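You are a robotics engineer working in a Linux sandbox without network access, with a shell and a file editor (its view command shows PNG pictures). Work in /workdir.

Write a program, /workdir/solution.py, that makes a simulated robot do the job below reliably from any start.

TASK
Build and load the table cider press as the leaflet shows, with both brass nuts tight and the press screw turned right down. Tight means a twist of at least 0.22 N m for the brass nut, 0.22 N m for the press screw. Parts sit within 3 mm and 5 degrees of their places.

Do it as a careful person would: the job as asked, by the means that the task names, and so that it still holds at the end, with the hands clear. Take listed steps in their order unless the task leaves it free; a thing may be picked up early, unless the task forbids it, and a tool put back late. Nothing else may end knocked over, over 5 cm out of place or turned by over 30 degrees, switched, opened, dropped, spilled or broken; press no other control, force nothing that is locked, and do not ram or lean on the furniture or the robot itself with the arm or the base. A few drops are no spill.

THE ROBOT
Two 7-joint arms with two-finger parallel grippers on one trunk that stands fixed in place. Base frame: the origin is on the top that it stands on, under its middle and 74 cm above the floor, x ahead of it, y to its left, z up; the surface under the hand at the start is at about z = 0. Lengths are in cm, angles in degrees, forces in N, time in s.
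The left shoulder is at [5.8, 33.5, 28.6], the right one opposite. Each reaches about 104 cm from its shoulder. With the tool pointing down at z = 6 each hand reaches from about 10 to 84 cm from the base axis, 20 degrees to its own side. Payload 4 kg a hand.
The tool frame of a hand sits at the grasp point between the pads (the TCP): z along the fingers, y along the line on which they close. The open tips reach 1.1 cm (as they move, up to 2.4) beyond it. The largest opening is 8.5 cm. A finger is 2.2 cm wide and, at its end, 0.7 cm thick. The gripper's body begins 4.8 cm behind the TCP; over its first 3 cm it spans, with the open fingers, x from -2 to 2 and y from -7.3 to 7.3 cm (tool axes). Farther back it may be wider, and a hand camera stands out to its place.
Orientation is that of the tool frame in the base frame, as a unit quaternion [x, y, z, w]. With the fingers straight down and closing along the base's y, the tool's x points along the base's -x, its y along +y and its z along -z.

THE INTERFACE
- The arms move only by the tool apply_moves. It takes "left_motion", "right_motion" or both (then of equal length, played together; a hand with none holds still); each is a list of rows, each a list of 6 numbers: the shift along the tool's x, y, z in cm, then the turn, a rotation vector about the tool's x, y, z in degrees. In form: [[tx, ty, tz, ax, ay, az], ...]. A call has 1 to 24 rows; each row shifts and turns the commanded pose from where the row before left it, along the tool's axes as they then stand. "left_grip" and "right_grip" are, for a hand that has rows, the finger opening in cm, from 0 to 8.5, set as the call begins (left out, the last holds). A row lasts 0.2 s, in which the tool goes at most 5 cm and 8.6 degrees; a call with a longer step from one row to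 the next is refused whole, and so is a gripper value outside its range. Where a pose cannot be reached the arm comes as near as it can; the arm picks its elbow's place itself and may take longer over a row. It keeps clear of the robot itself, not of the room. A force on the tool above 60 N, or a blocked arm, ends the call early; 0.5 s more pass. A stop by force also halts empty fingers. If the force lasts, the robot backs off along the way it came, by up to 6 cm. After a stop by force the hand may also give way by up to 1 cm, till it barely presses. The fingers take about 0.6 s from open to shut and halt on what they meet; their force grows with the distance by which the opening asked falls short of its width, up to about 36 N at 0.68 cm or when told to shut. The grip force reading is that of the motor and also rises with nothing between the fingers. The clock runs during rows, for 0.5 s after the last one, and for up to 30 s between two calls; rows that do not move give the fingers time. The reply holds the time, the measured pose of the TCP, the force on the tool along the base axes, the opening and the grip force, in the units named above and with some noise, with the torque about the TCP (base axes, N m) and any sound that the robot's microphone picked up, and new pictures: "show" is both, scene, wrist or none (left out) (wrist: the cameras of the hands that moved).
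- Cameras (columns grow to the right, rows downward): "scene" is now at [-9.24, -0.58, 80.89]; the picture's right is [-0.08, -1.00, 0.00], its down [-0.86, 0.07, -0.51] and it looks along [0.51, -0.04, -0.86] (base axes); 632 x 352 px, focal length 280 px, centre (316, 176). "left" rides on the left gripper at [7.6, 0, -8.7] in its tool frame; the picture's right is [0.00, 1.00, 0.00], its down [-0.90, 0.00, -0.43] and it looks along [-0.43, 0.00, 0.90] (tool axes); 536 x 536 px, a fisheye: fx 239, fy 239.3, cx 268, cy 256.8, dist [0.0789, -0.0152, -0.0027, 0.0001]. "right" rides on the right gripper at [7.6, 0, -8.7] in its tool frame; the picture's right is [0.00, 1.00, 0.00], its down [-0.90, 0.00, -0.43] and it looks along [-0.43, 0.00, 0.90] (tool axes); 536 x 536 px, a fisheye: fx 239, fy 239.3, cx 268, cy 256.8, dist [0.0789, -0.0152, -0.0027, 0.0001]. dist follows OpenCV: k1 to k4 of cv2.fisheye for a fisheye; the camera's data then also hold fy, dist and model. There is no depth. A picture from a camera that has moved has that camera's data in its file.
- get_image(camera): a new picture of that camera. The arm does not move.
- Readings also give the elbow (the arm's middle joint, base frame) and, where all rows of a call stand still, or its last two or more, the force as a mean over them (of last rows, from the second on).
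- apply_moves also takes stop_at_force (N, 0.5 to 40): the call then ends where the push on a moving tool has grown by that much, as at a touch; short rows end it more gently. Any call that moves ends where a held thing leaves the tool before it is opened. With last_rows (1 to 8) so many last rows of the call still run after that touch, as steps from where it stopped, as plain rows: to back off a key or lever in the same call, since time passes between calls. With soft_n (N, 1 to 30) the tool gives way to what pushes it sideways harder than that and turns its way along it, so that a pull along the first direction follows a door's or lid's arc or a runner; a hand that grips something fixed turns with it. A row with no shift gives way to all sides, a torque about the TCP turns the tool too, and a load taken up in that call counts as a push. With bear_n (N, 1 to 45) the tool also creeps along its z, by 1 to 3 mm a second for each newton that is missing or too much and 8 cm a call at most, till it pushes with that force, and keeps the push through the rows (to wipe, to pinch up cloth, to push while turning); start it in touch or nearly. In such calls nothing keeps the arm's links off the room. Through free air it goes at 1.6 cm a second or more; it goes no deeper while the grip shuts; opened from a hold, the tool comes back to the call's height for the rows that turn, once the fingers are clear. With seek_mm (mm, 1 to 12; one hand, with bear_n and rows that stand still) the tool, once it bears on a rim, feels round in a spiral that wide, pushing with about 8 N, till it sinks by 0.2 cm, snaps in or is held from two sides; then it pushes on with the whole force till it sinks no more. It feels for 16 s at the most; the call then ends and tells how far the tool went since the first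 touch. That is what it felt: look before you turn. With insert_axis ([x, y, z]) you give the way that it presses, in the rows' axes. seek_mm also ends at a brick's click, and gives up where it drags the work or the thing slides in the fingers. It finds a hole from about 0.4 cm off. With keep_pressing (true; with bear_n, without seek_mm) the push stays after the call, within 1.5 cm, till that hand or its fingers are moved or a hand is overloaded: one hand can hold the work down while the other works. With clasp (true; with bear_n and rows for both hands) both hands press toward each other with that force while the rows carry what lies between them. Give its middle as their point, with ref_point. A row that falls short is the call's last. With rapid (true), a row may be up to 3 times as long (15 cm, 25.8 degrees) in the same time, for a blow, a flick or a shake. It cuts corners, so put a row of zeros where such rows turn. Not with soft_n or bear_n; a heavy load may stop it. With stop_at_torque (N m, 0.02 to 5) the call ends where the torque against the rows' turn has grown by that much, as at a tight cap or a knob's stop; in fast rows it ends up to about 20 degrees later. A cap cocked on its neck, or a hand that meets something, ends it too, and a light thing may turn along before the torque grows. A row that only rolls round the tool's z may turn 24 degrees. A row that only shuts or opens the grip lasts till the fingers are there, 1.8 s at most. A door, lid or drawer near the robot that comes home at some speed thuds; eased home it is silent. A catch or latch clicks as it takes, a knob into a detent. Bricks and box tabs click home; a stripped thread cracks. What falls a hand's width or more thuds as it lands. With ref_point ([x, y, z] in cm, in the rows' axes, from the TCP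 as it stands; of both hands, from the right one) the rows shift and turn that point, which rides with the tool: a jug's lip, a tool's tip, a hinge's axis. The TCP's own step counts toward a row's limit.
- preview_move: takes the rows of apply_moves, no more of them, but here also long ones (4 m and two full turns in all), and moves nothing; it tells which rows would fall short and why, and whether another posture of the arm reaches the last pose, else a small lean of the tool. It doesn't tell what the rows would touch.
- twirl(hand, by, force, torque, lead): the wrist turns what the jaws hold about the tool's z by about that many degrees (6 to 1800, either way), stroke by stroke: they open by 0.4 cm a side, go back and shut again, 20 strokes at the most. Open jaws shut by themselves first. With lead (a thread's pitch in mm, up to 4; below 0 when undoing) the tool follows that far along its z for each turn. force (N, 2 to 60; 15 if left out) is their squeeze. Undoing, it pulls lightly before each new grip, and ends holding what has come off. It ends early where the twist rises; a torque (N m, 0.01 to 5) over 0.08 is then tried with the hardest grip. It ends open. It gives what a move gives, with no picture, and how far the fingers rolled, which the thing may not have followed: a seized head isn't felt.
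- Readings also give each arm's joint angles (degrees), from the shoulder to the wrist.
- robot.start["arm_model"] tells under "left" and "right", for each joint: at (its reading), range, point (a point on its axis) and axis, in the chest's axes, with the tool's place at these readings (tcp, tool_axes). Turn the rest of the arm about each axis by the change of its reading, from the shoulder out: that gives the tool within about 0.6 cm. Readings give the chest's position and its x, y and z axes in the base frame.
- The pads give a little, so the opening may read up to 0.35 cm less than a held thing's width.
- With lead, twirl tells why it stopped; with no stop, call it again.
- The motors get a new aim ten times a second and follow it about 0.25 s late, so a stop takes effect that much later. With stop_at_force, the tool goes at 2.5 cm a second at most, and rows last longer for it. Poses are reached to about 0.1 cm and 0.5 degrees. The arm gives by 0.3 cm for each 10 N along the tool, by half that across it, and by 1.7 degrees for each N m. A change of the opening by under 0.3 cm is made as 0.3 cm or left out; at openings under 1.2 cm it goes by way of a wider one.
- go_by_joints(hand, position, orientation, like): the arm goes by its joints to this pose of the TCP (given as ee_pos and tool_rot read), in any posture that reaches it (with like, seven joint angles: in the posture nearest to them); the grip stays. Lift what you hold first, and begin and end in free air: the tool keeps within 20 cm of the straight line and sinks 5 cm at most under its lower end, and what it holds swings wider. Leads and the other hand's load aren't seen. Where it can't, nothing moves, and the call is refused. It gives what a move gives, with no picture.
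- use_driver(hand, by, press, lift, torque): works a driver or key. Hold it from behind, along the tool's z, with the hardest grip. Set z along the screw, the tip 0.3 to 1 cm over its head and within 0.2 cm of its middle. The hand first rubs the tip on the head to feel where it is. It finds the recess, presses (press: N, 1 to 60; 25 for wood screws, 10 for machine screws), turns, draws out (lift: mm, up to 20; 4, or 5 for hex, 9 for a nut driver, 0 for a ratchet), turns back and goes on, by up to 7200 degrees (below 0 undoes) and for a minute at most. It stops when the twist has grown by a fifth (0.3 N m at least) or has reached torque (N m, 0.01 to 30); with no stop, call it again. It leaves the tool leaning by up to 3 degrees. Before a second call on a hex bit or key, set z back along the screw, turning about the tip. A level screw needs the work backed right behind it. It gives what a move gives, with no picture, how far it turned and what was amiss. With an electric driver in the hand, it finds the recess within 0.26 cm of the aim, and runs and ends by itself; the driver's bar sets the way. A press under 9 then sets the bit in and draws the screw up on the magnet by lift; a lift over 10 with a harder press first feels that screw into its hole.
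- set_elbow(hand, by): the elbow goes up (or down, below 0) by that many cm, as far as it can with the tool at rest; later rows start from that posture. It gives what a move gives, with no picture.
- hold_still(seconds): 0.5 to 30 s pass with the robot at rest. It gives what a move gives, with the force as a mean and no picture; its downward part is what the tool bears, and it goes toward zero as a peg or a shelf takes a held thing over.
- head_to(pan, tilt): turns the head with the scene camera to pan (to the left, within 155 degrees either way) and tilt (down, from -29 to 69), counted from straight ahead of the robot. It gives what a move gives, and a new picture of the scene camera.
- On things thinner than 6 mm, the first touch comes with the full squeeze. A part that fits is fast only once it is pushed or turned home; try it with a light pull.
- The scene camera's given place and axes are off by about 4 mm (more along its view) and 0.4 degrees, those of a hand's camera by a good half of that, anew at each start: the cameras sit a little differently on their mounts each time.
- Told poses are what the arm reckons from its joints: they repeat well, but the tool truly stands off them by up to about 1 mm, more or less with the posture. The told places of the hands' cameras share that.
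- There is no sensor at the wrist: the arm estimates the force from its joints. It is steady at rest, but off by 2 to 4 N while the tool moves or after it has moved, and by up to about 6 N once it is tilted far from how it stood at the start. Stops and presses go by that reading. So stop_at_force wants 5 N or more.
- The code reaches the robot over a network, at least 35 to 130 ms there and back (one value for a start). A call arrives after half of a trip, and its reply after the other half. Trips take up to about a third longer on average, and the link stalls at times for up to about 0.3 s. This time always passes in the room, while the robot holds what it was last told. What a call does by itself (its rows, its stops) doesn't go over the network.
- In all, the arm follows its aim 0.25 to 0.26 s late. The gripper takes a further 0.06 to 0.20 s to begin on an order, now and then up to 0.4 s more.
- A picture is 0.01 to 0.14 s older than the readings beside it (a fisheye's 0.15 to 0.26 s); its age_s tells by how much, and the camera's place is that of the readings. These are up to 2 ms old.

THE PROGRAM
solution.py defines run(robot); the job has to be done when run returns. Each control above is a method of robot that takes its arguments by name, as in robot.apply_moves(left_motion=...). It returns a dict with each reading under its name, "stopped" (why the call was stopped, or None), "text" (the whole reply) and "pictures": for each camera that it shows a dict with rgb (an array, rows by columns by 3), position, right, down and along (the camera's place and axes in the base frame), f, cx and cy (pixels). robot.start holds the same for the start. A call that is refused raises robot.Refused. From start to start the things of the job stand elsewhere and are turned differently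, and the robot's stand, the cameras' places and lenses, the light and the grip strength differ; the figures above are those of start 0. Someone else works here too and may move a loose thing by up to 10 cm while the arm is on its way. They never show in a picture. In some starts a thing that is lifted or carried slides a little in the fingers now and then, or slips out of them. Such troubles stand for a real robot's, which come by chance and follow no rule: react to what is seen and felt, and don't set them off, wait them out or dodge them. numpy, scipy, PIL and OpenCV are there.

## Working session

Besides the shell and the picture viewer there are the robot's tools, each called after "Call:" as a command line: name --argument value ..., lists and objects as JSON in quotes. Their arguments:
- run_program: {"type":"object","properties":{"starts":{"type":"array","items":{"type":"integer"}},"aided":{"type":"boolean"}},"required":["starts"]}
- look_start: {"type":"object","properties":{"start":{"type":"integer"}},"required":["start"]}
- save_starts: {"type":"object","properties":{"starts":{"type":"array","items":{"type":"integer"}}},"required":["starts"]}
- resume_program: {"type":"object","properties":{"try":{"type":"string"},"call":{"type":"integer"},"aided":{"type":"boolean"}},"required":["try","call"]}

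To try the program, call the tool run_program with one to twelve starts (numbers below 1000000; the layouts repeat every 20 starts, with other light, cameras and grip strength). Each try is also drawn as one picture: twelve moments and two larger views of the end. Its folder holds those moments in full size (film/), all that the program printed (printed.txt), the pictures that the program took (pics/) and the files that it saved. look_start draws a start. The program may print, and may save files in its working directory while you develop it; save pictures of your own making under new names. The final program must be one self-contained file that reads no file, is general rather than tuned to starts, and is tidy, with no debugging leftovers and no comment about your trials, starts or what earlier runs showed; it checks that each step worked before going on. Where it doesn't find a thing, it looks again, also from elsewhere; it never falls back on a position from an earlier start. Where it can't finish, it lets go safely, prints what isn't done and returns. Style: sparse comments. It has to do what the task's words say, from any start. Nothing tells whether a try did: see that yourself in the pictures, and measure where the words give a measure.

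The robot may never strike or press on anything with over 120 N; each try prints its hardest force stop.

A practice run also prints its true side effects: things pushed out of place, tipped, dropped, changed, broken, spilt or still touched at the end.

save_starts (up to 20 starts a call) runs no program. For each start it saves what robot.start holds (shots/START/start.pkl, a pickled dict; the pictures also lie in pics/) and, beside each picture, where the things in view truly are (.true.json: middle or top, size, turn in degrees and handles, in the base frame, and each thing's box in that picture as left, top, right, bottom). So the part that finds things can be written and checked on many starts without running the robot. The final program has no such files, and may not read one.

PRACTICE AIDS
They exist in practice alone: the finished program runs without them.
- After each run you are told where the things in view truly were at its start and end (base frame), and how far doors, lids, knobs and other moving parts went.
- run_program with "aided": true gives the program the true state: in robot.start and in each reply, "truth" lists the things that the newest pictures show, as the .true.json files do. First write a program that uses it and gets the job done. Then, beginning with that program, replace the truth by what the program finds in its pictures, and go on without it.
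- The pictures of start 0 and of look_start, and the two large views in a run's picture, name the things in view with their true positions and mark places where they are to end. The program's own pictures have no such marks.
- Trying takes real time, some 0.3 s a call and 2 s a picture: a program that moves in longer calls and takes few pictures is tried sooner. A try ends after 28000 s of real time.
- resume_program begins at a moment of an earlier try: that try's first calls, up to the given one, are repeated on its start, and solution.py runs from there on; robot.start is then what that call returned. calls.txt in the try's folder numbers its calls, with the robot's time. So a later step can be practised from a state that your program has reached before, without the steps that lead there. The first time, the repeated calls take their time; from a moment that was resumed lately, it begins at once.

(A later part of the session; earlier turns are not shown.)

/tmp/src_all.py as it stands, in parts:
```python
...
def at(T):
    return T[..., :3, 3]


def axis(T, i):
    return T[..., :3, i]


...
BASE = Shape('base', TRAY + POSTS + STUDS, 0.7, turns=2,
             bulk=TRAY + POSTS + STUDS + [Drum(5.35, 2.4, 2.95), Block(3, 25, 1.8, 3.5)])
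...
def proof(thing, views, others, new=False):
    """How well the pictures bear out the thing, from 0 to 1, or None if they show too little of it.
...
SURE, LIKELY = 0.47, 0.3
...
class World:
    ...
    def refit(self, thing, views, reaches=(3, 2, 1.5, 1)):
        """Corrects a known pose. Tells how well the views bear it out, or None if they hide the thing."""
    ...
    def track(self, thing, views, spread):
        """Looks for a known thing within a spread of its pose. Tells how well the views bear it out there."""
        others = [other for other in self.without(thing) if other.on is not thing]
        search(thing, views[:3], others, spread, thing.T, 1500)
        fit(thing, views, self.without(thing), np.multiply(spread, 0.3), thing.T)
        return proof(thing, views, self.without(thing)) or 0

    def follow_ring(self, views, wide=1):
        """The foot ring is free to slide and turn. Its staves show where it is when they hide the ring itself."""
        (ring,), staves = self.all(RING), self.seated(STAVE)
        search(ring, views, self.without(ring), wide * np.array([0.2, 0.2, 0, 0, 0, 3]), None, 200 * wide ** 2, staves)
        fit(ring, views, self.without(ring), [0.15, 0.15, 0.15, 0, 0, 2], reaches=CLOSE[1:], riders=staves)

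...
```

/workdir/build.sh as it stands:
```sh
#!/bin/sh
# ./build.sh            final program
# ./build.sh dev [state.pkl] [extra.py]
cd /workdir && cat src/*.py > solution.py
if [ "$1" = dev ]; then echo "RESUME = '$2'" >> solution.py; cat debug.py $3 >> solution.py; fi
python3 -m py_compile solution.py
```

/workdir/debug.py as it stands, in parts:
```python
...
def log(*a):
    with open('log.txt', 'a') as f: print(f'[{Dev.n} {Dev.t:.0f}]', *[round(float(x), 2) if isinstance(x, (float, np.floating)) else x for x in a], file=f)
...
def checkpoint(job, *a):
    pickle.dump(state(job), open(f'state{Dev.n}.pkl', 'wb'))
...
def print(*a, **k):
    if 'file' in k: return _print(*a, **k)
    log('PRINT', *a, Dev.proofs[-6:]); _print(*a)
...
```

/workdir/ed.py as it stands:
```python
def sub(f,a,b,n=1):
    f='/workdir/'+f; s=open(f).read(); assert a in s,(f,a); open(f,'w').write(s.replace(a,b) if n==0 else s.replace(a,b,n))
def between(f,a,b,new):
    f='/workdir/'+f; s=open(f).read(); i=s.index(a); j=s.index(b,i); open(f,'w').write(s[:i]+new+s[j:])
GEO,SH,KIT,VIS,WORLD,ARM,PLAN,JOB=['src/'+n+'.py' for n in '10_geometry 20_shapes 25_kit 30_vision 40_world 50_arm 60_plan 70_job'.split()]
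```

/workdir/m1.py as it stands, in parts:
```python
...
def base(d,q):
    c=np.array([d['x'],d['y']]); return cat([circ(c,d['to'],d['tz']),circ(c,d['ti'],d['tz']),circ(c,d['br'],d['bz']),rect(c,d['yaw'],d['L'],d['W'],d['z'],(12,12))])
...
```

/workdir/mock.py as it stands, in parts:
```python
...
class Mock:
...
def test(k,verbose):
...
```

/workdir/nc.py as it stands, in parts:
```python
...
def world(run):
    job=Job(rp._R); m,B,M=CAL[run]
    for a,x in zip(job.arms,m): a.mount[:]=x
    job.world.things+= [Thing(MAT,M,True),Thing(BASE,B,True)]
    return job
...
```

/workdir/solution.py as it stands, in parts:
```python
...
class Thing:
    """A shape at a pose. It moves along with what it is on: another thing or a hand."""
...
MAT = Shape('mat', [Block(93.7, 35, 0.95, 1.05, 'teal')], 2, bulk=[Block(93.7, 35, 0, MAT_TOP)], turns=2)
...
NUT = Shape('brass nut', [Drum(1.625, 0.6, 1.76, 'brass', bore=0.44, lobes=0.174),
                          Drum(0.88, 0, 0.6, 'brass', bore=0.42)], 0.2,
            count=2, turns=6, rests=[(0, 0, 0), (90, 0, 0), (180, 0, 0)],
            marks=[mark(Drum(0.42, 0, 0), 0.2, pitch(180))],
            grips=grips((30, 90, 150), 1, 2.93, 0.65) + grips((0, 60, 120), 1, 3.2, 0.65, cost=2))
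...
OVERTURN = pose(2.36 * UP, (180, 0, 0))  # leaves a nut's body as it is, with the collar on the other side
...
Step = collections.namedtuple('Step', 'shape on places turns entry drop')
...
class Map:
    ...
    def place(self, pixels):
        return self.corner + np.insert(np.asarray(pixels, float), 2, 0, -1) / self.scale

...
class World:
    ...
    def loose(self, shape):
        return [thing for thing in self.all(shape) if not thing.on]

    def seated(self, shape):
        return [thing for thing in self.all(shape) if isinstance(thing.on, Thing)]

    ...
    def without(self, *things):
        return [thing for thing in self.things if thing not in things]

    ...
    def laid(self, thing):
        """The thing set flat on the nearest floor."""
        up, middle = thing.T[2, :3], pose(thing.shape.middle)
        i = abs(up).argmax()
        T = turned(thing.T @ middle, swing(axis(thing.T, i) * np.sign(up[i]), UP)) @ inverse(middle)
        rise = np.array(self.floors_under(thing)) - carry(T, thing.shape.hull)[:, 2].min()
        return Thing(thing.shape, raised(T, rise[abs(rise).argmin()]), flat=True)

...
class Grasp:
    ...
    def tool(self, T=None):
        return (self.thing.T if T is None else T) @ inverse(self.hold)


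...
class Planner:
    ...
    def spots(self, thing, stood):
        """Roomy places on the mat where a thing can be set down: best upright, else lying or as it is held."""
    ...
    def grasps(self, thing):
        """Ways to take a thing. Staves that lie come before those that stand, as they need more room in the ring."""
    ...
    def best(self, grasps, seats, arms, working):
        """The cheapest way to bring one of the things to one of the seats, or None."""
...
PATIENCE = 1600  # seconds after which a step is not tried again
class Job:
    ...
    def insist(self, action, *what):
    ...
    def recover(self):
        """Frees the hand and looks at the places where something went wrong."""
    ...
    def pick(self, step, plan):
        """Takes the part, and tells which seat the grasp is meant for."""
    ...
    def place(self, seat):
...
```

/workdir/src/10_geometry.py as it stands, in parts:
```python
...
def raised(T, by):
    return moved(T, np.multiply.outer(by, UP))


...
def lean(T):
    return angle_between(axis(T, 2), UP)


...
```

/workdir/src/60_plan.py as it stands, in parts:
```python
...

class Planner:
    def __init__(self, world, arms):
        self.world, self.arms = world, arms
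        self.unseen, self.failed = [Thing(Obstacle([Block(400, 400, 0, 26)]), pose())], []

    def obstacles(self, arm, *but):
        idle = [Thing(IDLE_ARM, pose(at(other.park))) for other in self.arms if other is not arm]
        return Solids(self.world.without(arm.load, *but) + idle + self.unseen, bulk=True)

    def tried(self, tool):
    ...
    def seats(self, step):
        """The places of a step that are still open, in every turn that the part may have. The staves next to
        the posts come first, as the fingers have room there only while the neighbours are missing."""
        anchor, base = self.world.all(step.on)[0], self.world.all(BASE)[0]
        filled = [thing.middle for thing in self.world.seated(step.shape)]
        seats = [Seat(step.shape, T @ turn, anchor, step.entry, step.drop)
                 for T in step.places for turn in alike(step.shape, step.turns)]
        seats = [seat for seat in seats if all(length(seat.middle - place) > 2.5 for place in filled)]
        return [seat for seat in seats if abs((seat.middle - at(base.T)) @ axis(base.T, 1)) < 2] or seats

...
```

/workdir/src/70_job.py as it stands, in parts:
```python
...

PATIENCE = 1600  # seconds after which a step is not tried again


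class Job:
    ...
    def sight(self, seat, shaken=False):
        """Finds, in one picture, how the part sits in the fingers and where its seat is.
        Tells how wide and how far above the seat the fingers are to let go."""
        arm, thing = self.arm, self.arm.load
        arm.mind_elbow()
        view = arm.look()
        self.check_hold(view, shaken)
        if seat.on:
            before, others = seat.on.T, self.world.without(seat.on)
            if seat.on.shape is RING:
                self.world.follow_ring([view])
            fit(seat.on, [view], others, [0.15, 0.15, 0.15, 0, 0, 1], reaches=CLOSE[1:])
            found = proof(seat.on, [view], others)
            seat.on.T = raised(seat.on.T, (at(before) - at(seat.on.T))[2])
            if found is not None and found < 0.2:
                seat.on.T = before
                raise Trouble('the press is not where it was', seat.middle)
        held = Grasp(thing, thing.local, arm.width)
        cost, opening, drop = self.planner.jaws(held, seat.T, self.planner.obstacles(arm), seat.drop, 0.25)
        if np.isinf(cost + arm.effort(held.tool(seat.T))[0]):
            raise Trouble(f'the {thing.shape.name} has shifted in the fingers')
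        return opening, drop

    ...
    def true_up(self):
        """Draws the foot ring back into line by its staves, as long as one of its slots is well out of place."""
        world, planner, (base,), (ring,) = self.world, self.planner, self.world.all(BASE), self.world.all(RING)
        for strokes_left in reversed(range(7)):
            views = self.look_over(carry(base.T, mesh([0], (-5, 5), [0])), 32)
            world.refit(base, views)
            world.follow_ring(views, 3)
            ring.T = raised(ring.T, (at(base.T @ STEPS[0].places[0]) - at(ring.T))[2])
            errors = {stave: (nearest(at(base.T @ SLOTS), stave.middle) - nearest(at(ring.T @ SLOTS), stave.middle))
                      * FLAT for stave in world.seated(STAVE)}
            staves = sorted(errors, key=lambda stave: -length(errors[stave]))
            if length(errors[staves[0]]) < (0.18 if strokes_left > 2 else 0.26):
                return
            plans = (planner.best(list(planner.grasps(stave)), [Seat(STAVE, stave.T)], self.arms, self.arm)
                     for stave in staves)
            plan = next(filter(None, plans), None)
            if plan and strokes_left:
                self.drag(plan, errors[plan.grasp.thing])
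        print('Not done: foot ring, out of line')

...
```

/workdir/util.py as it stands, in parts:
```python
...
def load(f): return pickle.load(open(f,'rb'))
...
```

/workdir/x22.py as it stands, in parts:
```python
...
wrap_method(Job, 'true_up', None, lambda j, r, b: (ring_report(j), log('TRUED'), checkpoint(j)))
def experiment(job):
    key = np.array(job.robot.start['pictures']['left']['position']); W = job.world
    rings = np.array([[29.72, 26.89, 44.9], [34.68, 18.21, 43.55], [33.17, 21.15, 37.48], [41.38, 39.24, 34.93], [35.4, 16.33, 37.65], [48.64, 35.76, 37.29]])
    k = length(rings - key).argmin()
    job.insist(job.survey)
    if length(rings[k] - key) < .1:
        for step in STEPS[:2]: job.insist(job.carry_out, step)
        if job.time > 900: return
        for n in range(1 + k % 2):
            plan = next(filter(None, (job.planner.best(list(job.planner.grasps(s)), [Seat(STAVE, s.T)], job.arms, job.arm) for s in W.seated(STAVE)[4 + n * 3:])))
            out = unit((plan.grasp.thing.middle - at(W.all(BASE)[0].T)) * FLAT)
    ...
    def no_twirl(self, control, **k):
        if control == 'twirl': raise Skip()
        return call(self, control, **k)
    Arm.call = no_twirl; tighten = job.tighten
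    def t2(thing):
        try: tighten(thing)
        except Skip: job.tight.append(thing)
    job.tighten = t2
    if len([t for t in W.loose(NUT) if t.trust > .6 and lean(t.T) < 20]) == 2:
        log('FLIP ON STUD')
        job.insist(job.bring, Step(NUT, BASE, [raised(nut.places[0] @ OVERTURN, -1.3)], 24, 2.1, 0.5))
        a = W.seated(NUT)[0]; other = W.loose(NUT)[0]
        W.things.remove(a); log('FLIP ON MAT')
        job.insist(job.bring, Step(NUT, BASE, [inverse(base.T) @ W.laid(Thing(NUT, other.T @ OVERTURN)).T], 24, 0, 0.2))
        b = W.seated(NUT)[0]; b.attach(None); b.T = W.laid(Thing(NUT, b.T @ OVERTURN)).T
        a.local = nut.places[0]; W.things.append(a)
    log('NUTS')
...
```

```bash
cd /workdir; cat > e31.py <<'EOF'
from ed import *
sub(JOB,"""            found = proof(seat.on, [view], others)
""","""            found = proof(seat.on, [view], others)
            if seat.on.shape is BASE and found is not None and found < SURE:
                found = self.world.track(seat.on, [view], NUDGED)
""")
sub(JOB,"""            world.refit(base, views)
            world.follow_ring(views, 3)
""","""            world.track(base, views, NUDGED)
            world.follow_ring(views, 3)
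""")
sub(JOB,"""                     for stave in staves)
""","""                     for stave in staves if not by_post(stave, base))
""")
sub(JOB,"""PATIENCE = 1600  # seconds after which a step is not tried again
""","""PATIENCE = 1600  # seconds after which a step is not tried again
NUDGED = [0.6, 0.6, 0, 0, 0, 2]  # how far a touch may shift and turn the base
""")
sub(PLAN,"""[seat for seat in seats if abs((seat.middle - at(base.T)) @ axis(base.T, 1)) < 2] or seats""","""[seat for seat in seats if by_post(seat, base)] or seats""")
sub(PLAN,"""class Planner:
""","""def by_post(thing, base):
    return abs((thing.middle - at(base.T)) @ axis(base.T, 1)) < 2


class Planner:
""")
EOF
python3 e31.py; ./build.sh; cat mock.py | head -120
```

```text
# ideal robot on a surveyed world: tests planner and job logic
from dev import *
import sys,dev
class Mock:
    class Refused(Exception): pass
    def __init__(s,start):
        s.start=start; s.r=dict(start); s.t=0; s.job=None; s.calls=0; s.worst=(9,None)
    def apply_moves(s,**k):
        side='left' if 'left_motion' in k else 'right'; a=[x for x in s.job.arms if x.side==side][0]; T=a.T; r=dict(s.r); s.calls+=1
        rows=np.array(k[side+'_motion']); assert 1<=len(rows)<=24; roll=a.roll
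        for row in rows:
            assert length(row[:3])<=5 and (length(row[3:])<=8.6 or (abs(row[:5]).max()==0 and abs(row[5])<=24)),row
            T=T@pose(row[:3],row[3:]); s.t+=max(.2,length(row[:3])/2.5 if 'stop_at_force' in k else 0)
            q,room=a.posture(T); roll+=wrap(q[6]-roll)
            if room<-1 or abs(roll)>175: print('   REACH',side,at(T),room,roll,'from',at(a.T),a.roll,len(rows))
        s.t+=.6
        r[side+'_ee_pos']=at(T); r[side+'_tool_rot']=Rotation.from_matrix(T[:3,:3]).as_quat(); q[6]=roll*a.sense; r[side+'_joint angles']=q
        qq=q; r[side+'_elbow']=a.shoulder+a.upper*axis(spin(qq[0])@pitch(qq[1]),2)
        if side+'_grip' in k: r[side+'_opening']=k[side+'_grip'] or s.width; s.t+=.5*(len(rows)==1)
        r['stopped']=None; r['time']=s.t; r['text']=''; s.r=r; return r
    def twirl(s,**k): return s.r
    def set_elbow(s,**k): return s.r
def test(k,verbose):
    W,V,S,T,C=restore(k); W.add_stick(); rb=Mock(S['start']); job=Job(rb); rb.job=job; job.world=job.planner.world=W; job.planner.unseen=[]
    for t in W.things:
        if t.trust<SURE and t.shape is not STAVE: t.trust=.5
    Arm.look=lambda s:s.send([STILL]*2); job.survey=lambda:None; job.confirm=lambda *a:None; job.check_hold=lambda *a:None; dev.fit=lambda *a,**k:None; dev.proof=lambda *a,**k:1
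    def release(seat,opening):
        a=job.arm; t=a.load; a.load=None; t.attach(seat.on); t.T=seat.T; t.flat=True; a.grip(opening); a.line(raised(a.T,HOVER),2); a.look()
    job.release=release; job.tighten=lambda t:job.tight.append(t)
    def seek(shape): raise Trouble('seek '+shape.name)
    fr=job.free
    def free(step):
        s=min(filter(None,[job.planner.shove(step,t) for t in W.loose(step.shape)]),key=first,default=None); print('   free',s and (s.arm.side,at(s.start),at(s.end)))
        rb.width=0; fr(step); job.unsure=[]
        if s: s.thing.T=moved(s.thing.T,(at(s.end)-at(s.start))*.8)
    job.free=free
    for t in W.things:
        if t.shape in PARTS: t.T=raised(t.T, max(0, W.floor(t.hull).min() - t.hull[:, 2].min()))
    job.seek=seek; W.review=lambda *a:None; W.follow_ring=lambda *a:None
    f=job.planner.fetch; log=[]
    def fetch(step,things,arms,w):
        t=time.time(); p=f(step,things,arms,w); t=time.time()-t
        if p:
            rb.width=p.grasp.width
            if len(arms)==2:
                m=f"{step.shape.name[-5:]} {p.arm.side[0]} c{p.cost:.1f} w{p.grasp.width} tilt {180-lean(p.grasp.tool()):.0f}>{180-lean(p.grasp.tool(p.seat.T)):.0f} {'' if p.seat.on else 'SPOT'} t{t:.1f}"
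                if verbose or p.cost>11+8*(step.shape is STAVE) or not p.seat.on or t>4: print('  ',m,p.grasp.thing.middle.round())
        return p
    job.planner.fetch=fetch
    ro=job.planner.route
    def route(arm,goal,op):
        t=time.time(); p=ro(arm,goal,op); t=time.time()-t
        if t>1: print('   slow route',round(t,1))
        g=job.planner.obstacles(arm).gaps(p,arm.spheres(op)).min(-1)
        if g.min()<min(g[0],g[-1],1)-.3: print('   route gap',round(g.min(),2),round(g[0],2),round(g[-1],2),at(p[0]).round(),at(goal).round())
        return p
    job.planner.route=route
    def true_up():
        S=W.seated(STAVE); P=[job.planner.best(list(job.planner.grasps(s)),[Seat(STAVE,s.T)],job.arms,job.arm) for s in S]
        print('   draggable',[p and f'{p.arm.side[0]}{p.cost-8:.1f}/{180-lean(p.grasp.tool()):.0f}' for p in P])
        job.look_over(carry(W.all(BASE)[0].T, mesh([0], (-5, 5), [0])), 32)
        p=next(filter(None,P[::-1])); rb.width=p.grasp.width; job.drag(p,np.array([.2,0,0]))
    job.true_up=true_up
    if os.environ.get('NUT'):
        co=job.carry_out
        def carry_out(step):
            if step.shape is NUT and not hasattr(job,'x'):
                job.x=1; N=W.loose(NUT); N[0].T=W.laid(Thing(NUT,N[0].T@OVERTURN)).T
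                if len(N)>1: N[1].T=raised(W.all(BASE)[0].T@step.places[k%2]@OVERTURN,-1.3)
            co(step)
        job.carry_out=carry_out
    t0=time.time(); print(k)
    try: job.build()
    except Trouble as e: print('STOP',e)
    job.finish(); print('   sim',round(rb.t),'cpu',round(time.time()-t0),'calls',rb.calls)
if __name__=='__main__':
    for k in sys.argv[1:]:
        if k!='q': test(int(k),len(sys.argv)==2)
```

```bash
cd /workdir; nproc; for k in 20 21 22 23 24 25 26 27 28 29 30 31 32 33 34 35; do echo $k; done | OMP_NUM_THREADS=1 NUT=1 timeout 550 xargs -P $(nproc) -I{} sh -c 'python3 mock.py {} q > /tmp/m{}.txt 2>&1'; cat /tmp/m2?.txt /tmp/m3[0-5].txt | grep -v draggable | cut -c1-200
```

```text
2
20
   s nut r c20.3 w3.2 tilt 36>54 SPOT t1.4 [ 51. -16.  20.]
   s nut l c22.1 w3.2 tilt 36>54 SPOT t0.4 [31. 14.  2.]
   sim 784 cpu 25 calls 444
21
   s nut l c20.9 w3.2 tilt 45>45 SPOT t5.2 [42.  7. 20.]
   s nut r c20.9 w3.2 tilt 45>45 SPOT t0.6 [38. 29.  2.]
   sim 789 cpu 26 calls 443
22
   s nut r c20.2 w3.2 tilt 36>54 SPOT t1.3 [ 51. -16.  20.]
   s nut r c21.3 w3.2 tilt 45>45 SPOT t1.2 [35. 25.  2.]
   sim 782 cpu 22 calls 442
23
   stave r c12.6 w3 tilt 12>12 SPOT t0.5 [12. 22.  6.]
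   s nut r c20.5 w3.2 tilt 36>54 SPOT t1.6 [35. -0. 20.]
   s nut l c22.0 w3.2 tilt 36>54 SPOT t0.4 [31. 14.  2.]
   sim 808 cpu 22 calls 461
24
   s nut r c20.2 w3.2 tilt 36>54 SPOT t1.3 [ 50. -16.  20.]
   s nut r c20.6 w3.2 tilt 36>54 SPOT t0.8 [28. 27.  2.]
   sim 784 cpu 23 calls 445
25
   REACH right [ 50.4  -33.1   27.31] 10.083995434530053 175.8435607295433 from [ 49.94 -33.53  27.81] 163.0 13
   stave l c8.7 w0.92 tilt 36>54 SPOT t0.3 [ 8. -1.  2.]
   slow route 7.2
   s nut r c20.5 w3.2 tilt 36>54 SPOT t1.7 [35. -0. 20.]
   s nut l c21.5 w3.2 tilt 45>45 SPOT t0.5 [33. 22.  2.]
   sim 811 cpu 31 calls 464
26
   s nut r c20.3 w3.2 tilt 36>54 SPOT t1.5 [ 50. -16.  20.]
   s nut r c20.7 w3.2 tilt 36>54 SPOT t0.8 [24. 25.  2.]
   sim 775 cpu 23 calls 441
27
   stave r c22.6 w3 tilt 24>24 SPOT t8.3 [ 18. -12.   0.]
   slow route 3.8
   s nut r c20.5 w3.2 tilt 36>54 SPOT t1.5 [35. -0. 20.]
   s nut l c21.6 w3.2 tilt 36>54 SPOT t0.3 [26. 19.  2.]
   sim 821 cpu 40 calls 464
28
   s nut r c20.4 w3.2 tilt 36>54 SPOT t1.4 [ 51. -16.  20.]
   s nut l c21.6 w3.2 tilt 45>45 SPOT t2.3 [27. 30.  2.]
   sim 765 cpu 24 calls 438
29
   route gap 0.59 1.16 1.85 [17. 34.  7.] [ 44. -17.  25.]
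   free ('right', array([7.66, 8.66, 4.06]), array([10.16,  4.33,  4.06]))
Trying again: no way to take the stave where it was
   stave l c9.8 w3 tilt 45>49 SPOT t0.2 [12. -2.  1.]
   s nut r c20.5 w3.2 tilt 36>54 SPOT t1.6 [35. -0. 20.]
   s nut r c21.5 w3.2 tilt 36>54 SPOT t1.2 [32. 18.  2.]
   screw r c16.5 w1 tilt 1>2 SPOT t0.7 [42. 22.  3.]
   sim 886 cpu 53 calls 493
30
   s nut l c20.4 w3.2 tilt 45>45 SPOT t2.1 [58. -9. 20.]
   s nut r c20.4 w3.2 tilt 45>45 SPOT t1.2 [41. 33.  2.]
   sim 808 cpu 23 calls 448
31
   s nut r c20.5 w3.2 tilt 36>54 SPOT t1.6 [35. -0. 20.]
   s nut r c20.9 w3.2 tilt 36>54 SPOT t1.1 [35. 26.  2.]
   sim 773 cpu 24 calls 442
32
   s nut r c20.3 w3.2 tilt 36>54 SPOT t1.4 [ 50. -16.  20.]
   s nut r c20.9 w3.2 tilt 36>54 SPOT t0.4 [33. 22.  2.]
   sim 780 cpu 24 calls 439
33
   s nut r c20.5 w3.2 tilt 36>54 SPOT t1.7 [35. -0. 20.]
   s nut l c21.5 w3.2 tilt 45>45 SPOT t0.6 [33. 22.  2.]
   slow route 1.6
   sim 771 cpu 25 calls 441
34
   stave r c12.2 w3 tilt 24>24 SPOT t0.3 [ 5. 15.  6.]
   s nut r c20.3 w3.2 tilt 36>54 SPOT t1.5 [ 50. -16.  20.]
   s nut r c20.7 w3.2 tilt 36>54 SPOT t0.9 [28. 30.  2.]
   sim 797 cpu 25 calls 459
35
   s nut r c20.5 w3.2 tilt 36>54 SPOT t1.7 [35. -0. 20.]
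   s nut r c21.6 w3.2 tilt 36>54 SPOT t0.9 [34. 14.  2.]
   sim 763 cpu 23 calls 437
```

```bash
cd /workdir; cat > s7.py <<'EOF'
import mock, traceback
from mock import *
am=Mock.apply_moves
def f(s,**k):
    side='left' if 'left_motion' in k else 'right'; a=[x for x in s.job.arms if x.side==side][0]
    b=(at(a.T).round(1),round(float(a.roll))); r=am(s,**k)
    if s.calls<30: print(s.calls,side,b,len(k[side+'_motion']),[x.name for x in traceback.extract_stack()[-7:-1]])
    else: raise SystemExit
    return r
Mock.apply_moves=f
test(25,True)
EOF
OMP_NUM_THREADS=1 python3 s7.py | head -50; python3 - <<'EOF'
import pickle
S=pickle.load(open('/workdir/shots/0/start.pkl','rb')); print(S['arm_model']['right']['range'])
EOF
```

```text
25
    ring r c2.8 w2.39 tilt 0>0  t0.8 [ 53. -31.   2.]
1 left (array([49.1, 23.2, 27.8]), 143) 24 ['approach', 'use', 'travel', 'follow', 'send', 'call']
2 left (array([33. , 48.4, 36.1]), 24) 5 ['approach', 'use', 'travel', 'follow', 'send', 'call']
   REACH right [ 50.4  -33.1   27.31] 10.083995434530053 175.8435607295433 from [ 49.94 -33.53  27.81] 163.0 13
3 right (array([ 49.9, -33.5,  27.8]), 163) 13 ['approach', 'look_from', 'travel', 'follow', 'send', 'call']
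4 right (array([ 60.1, -24. ,  16.7]), 100) 2 ['pick', 'approach', 'look_from', '<lambda>', 'send', 'call']
5 right (array([ 60.1, -24. ,  16.7]), 100) 7 ['approach', 'look_from', 'travel', 'follow', 'send', 'call']
6 right (array([ 60. , -31. ,   9.7]), 93) 2 ['pick', 'approach', 'look_from', '<lambda>', 'send', 'call']
7 right (array([ 60. , -31. ,   9.7]), 93) 8 ['seize', 'feel', 'line', 'follow', 'send', 'call']
8 right (array([ 60. , -31. ,   5.9]), 93) 5 ['seize', 'feel', 'line', 'follow', 'send', 'call']
9 right (array([ 60. , -31. ,   4.7]), 93) 1 ['bring', 'pick', 'seize', 'grip', 'send', 'call']
10 right (array([ 60. , -31. ,   4.7]), 93) 5 ['bring', 'pick', 'line', 'follow', 'send', 'call']
11 right (array([ 60. , -31. ,   9.2]), 93) 24 ['bring', 'place', 'travel', 'follow', 'send', 'call']
12 right (array([47.7, -3.3, 13.5]), 81) 1 ['bring', 'place', 'travel', 'follow', 'send', 'call']
13 right (array([47.7, -3.3, 12.1]), 81) 2 ['bring', 'place', 'sight', '<lambda>', 'send', 'call']
14 right (array([47.7, -3.3, 12.1]), 81) 1 ['bring', 'place', 'line', 'follow', 'send', 'call']
15 right (array([47.7, -3.3, 12.1]), 81) 6 ['place', 'feel', 'line', 'follow', 'send', 'call']
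16 right (array([47.7, -3.3,  9.6]), 81) 2 ['bring', 'place', 'sight', '<lambda>', 'send', 'call']
17 right (array([47.7, -3.3,  9.6]), 81) 2 ['place', 'feel', 'line', 'follow', 'send', 'call']
18 right (array([47.7, -3.3,  9.2]), 81) 2 ['place', 'feel', 'line', 'follow', 'send', 'call']
19 right (array([47.7, -3.3,  8.9]), 81) 5 ['place', 'feel', 'line', 'follow', 'send', 'call']
20 right (array([47.7, -3.3,  7.7]), 81) 1 ['bring', 'place', 'release', 'grip', 'send', 'call']
21 right (array([47.7, -3.3,  7.7]), 81) 5 ['place', 'release', 'line', 'follow', 'send', 'call']
22 right (array([47.7, -3.3, 12.7]), 81) 2 ['bring', 'place', 'release', '<lambda>', 'send', 'call']
   stave r c8.3 w3 tilt 0>0  t0.1 [26. -3.  6.]
23 right (array([47.7, -3.3, 12.7]), 81) 13 ['approach', 'look_from', 'travel', 'follow', 'send', 'call']
24 right (array([20.3,  2.1, 20.6]), 109) 2 ['pick', 'approach', 'look_from', '<lambda>', 'send', 'call']
25 right (array([20.3,  2.1, 20.6]), 109) 6 ['approach', 'look_from', 'travel', 'follow', 'send', 'call']
26 right (array([25.5, -2.6, 16.6]), 99) 2 ['pick', 'approach', 'look_from', '<lambda>', 'send', 'call']
27 right (array([25.5, -2.6, 16.6]), 99) 8 ['seize', 'feel', 'line', 'follow', 'send', 'call']
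28 right (array([25.5, -2.6, 12.8]), 99) 5 ['seize', 'feel', 'line', 'follow', 'send', 'call']
29 right (array([25.5, -2.6, 11.6]), 99) 1 ['bring', 'pick', 'seize', 'grip', 'send', 'call']
[[-175.0, 175.0], [-126.0, 126.0], [-175.0, 175.0], [2.0, 145.0], [-175.0, 175.0], [-117.0, 117.0], [-175.0, 175.0]]
```

```bash
cd /workdir; python3 - <<'EOF'
s=open('x22.py').read()
a=s.index("    if len([t for t in W.loose(NUT)")
s=s[:a]+'''    def lay(want):
        fetch = Planner.fetch
        def f(p, step, things, arms, working):
            plans = [p.best(list(p.grasps(t)), [s for s in p.spots(t, t.T) if abs(lean(s.T) - want) < 10], arms, working) for t in things]
            return min(filter(None, plans), key=first, default=None)
        Planner.fetch = f
        try:
            for _ in range(3):
                try:
                    job.recover()
                    pool = [t for t in W.loose(NUT) if abs(lean(t.T) - max(want - 90, 0)) < 20]
                    plan = job.planner.fetch(nut, pool, job.arms, job.arm)
                    log('LAY', want, plan and (plan.cost, plan.grasp.width, 180 - lean(plan.grasp.tool()), plan.seat.middle))
                    if not plan: return None
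                    job.place(job.pick(nut, plan)); return plan.grasp.thing
                except Trouble as e:
                    print('lay failed', e)
                    if e.place is not None: job.unsure.append(e.place)
        finally: Planner.fetch = fetch
    if len([t for t in W.loose(NUT) if t.trust > .6 and lean(t.T) < 20]) == 2:
        a = (lay(90) or lay(0) and lay(90)) and lay(180)
        if a and int(key[0] * 100) % 2:
            log('FLIP ON STUD'); other = [t for t in W.loose(NUT) if t is not a]; W.things = W.without(*other)
            job.insist(job.bring, Step(NUT, BASE, [raised(nut.places[0] @ OVERTURN, -1.3)], 24, 2.1, 0.5))
            a = W.seated(NUT)[0]; a.local = nut.places[0]; W.things += other
        elif a:
            log('FLIP ON MAT'); a.T = W.laid(Thing(NUT, a.T @ OVERTURN)).T
    log('NUTS')
    job.insist(job.carry_out, nut); checkpoint(job); log('END')
'''
s=s.replace("def experiment(job):\n","def experiment(job):\n    global PATIENCE; PATIENCE = 330\n")
open('x23.py','w').write(s)
EOF
grep -n "class Trouble" -A8 src/10_geometry.py; ./build.sh dev "" x23.py; tail -30 debug.py; python3 -m py_compile solution.py
```

```text
16:class Trouble(Exception):
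17-    """A step did not work out. What stands round the place, if one is given, may have changed."""
18-
19-    def __init__(self, what, place=None):
20-        super().__init__(what)
21-        self.place = place
22-
23-
24-# ---------------------------------------------------------------- geometry
def print(*a, **k):
    if 'file' in k: return _print(*a, **k)
    log('PRINT', *a, Dev.proofs[-6:]); _print(*a)
def run(robot):
    job = Dev.job = Job(Spy(robot)); t0 = time.time()
    if RESUME:
        unstate(job, pickle.load(open(RESUME, 'rb'))); job.survey = lambda: None; Dev.n = int(RESUME.split('state')[-1][:-4])
    try:
        if 'experiment' in globals(): return experiment(job)
        job.build()
    except (Trouble, robot.Refused) as trouble:
        print('Stopping:', trouble)
    except Exception:
        print(traceback.format_exc()); return
    job.finish(); checkpoint(job); log('END real', time.time() - t0, 'pics', Dev.pics)
    try: report(job, robot)
    except Exception: log(traceback.format_exc())
def report(job, robot):
    if not robot.start.get('truth'): return
    seen = {}
    def add(tr):
        if isinstance(tr, dict): tr = tr.get('things') or [t for v in tr.values() for t in (v['things'] if isinstance(v, dict) else v)]
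        for t in tr: seen[(t['name'], *t['centre'])] = t
    add(robot.get_image(camera='scene')['truth'])
    B = job.world.all(BASE)[0].T
    for v in range(2):
        job.look_over((at(B) * FLAT + 13 * heading(bearing(axis(B, 0)) + 180 * v))[None], 40); add(Dev.truth)
    job.use(None)
    pickle.dump(list(seen.values()), open('final.pkl', 'wb'))
wrap_method(Job, 'free', lambda j, step: (checkpoint(j), log('FREE', step.shape.name)))
```

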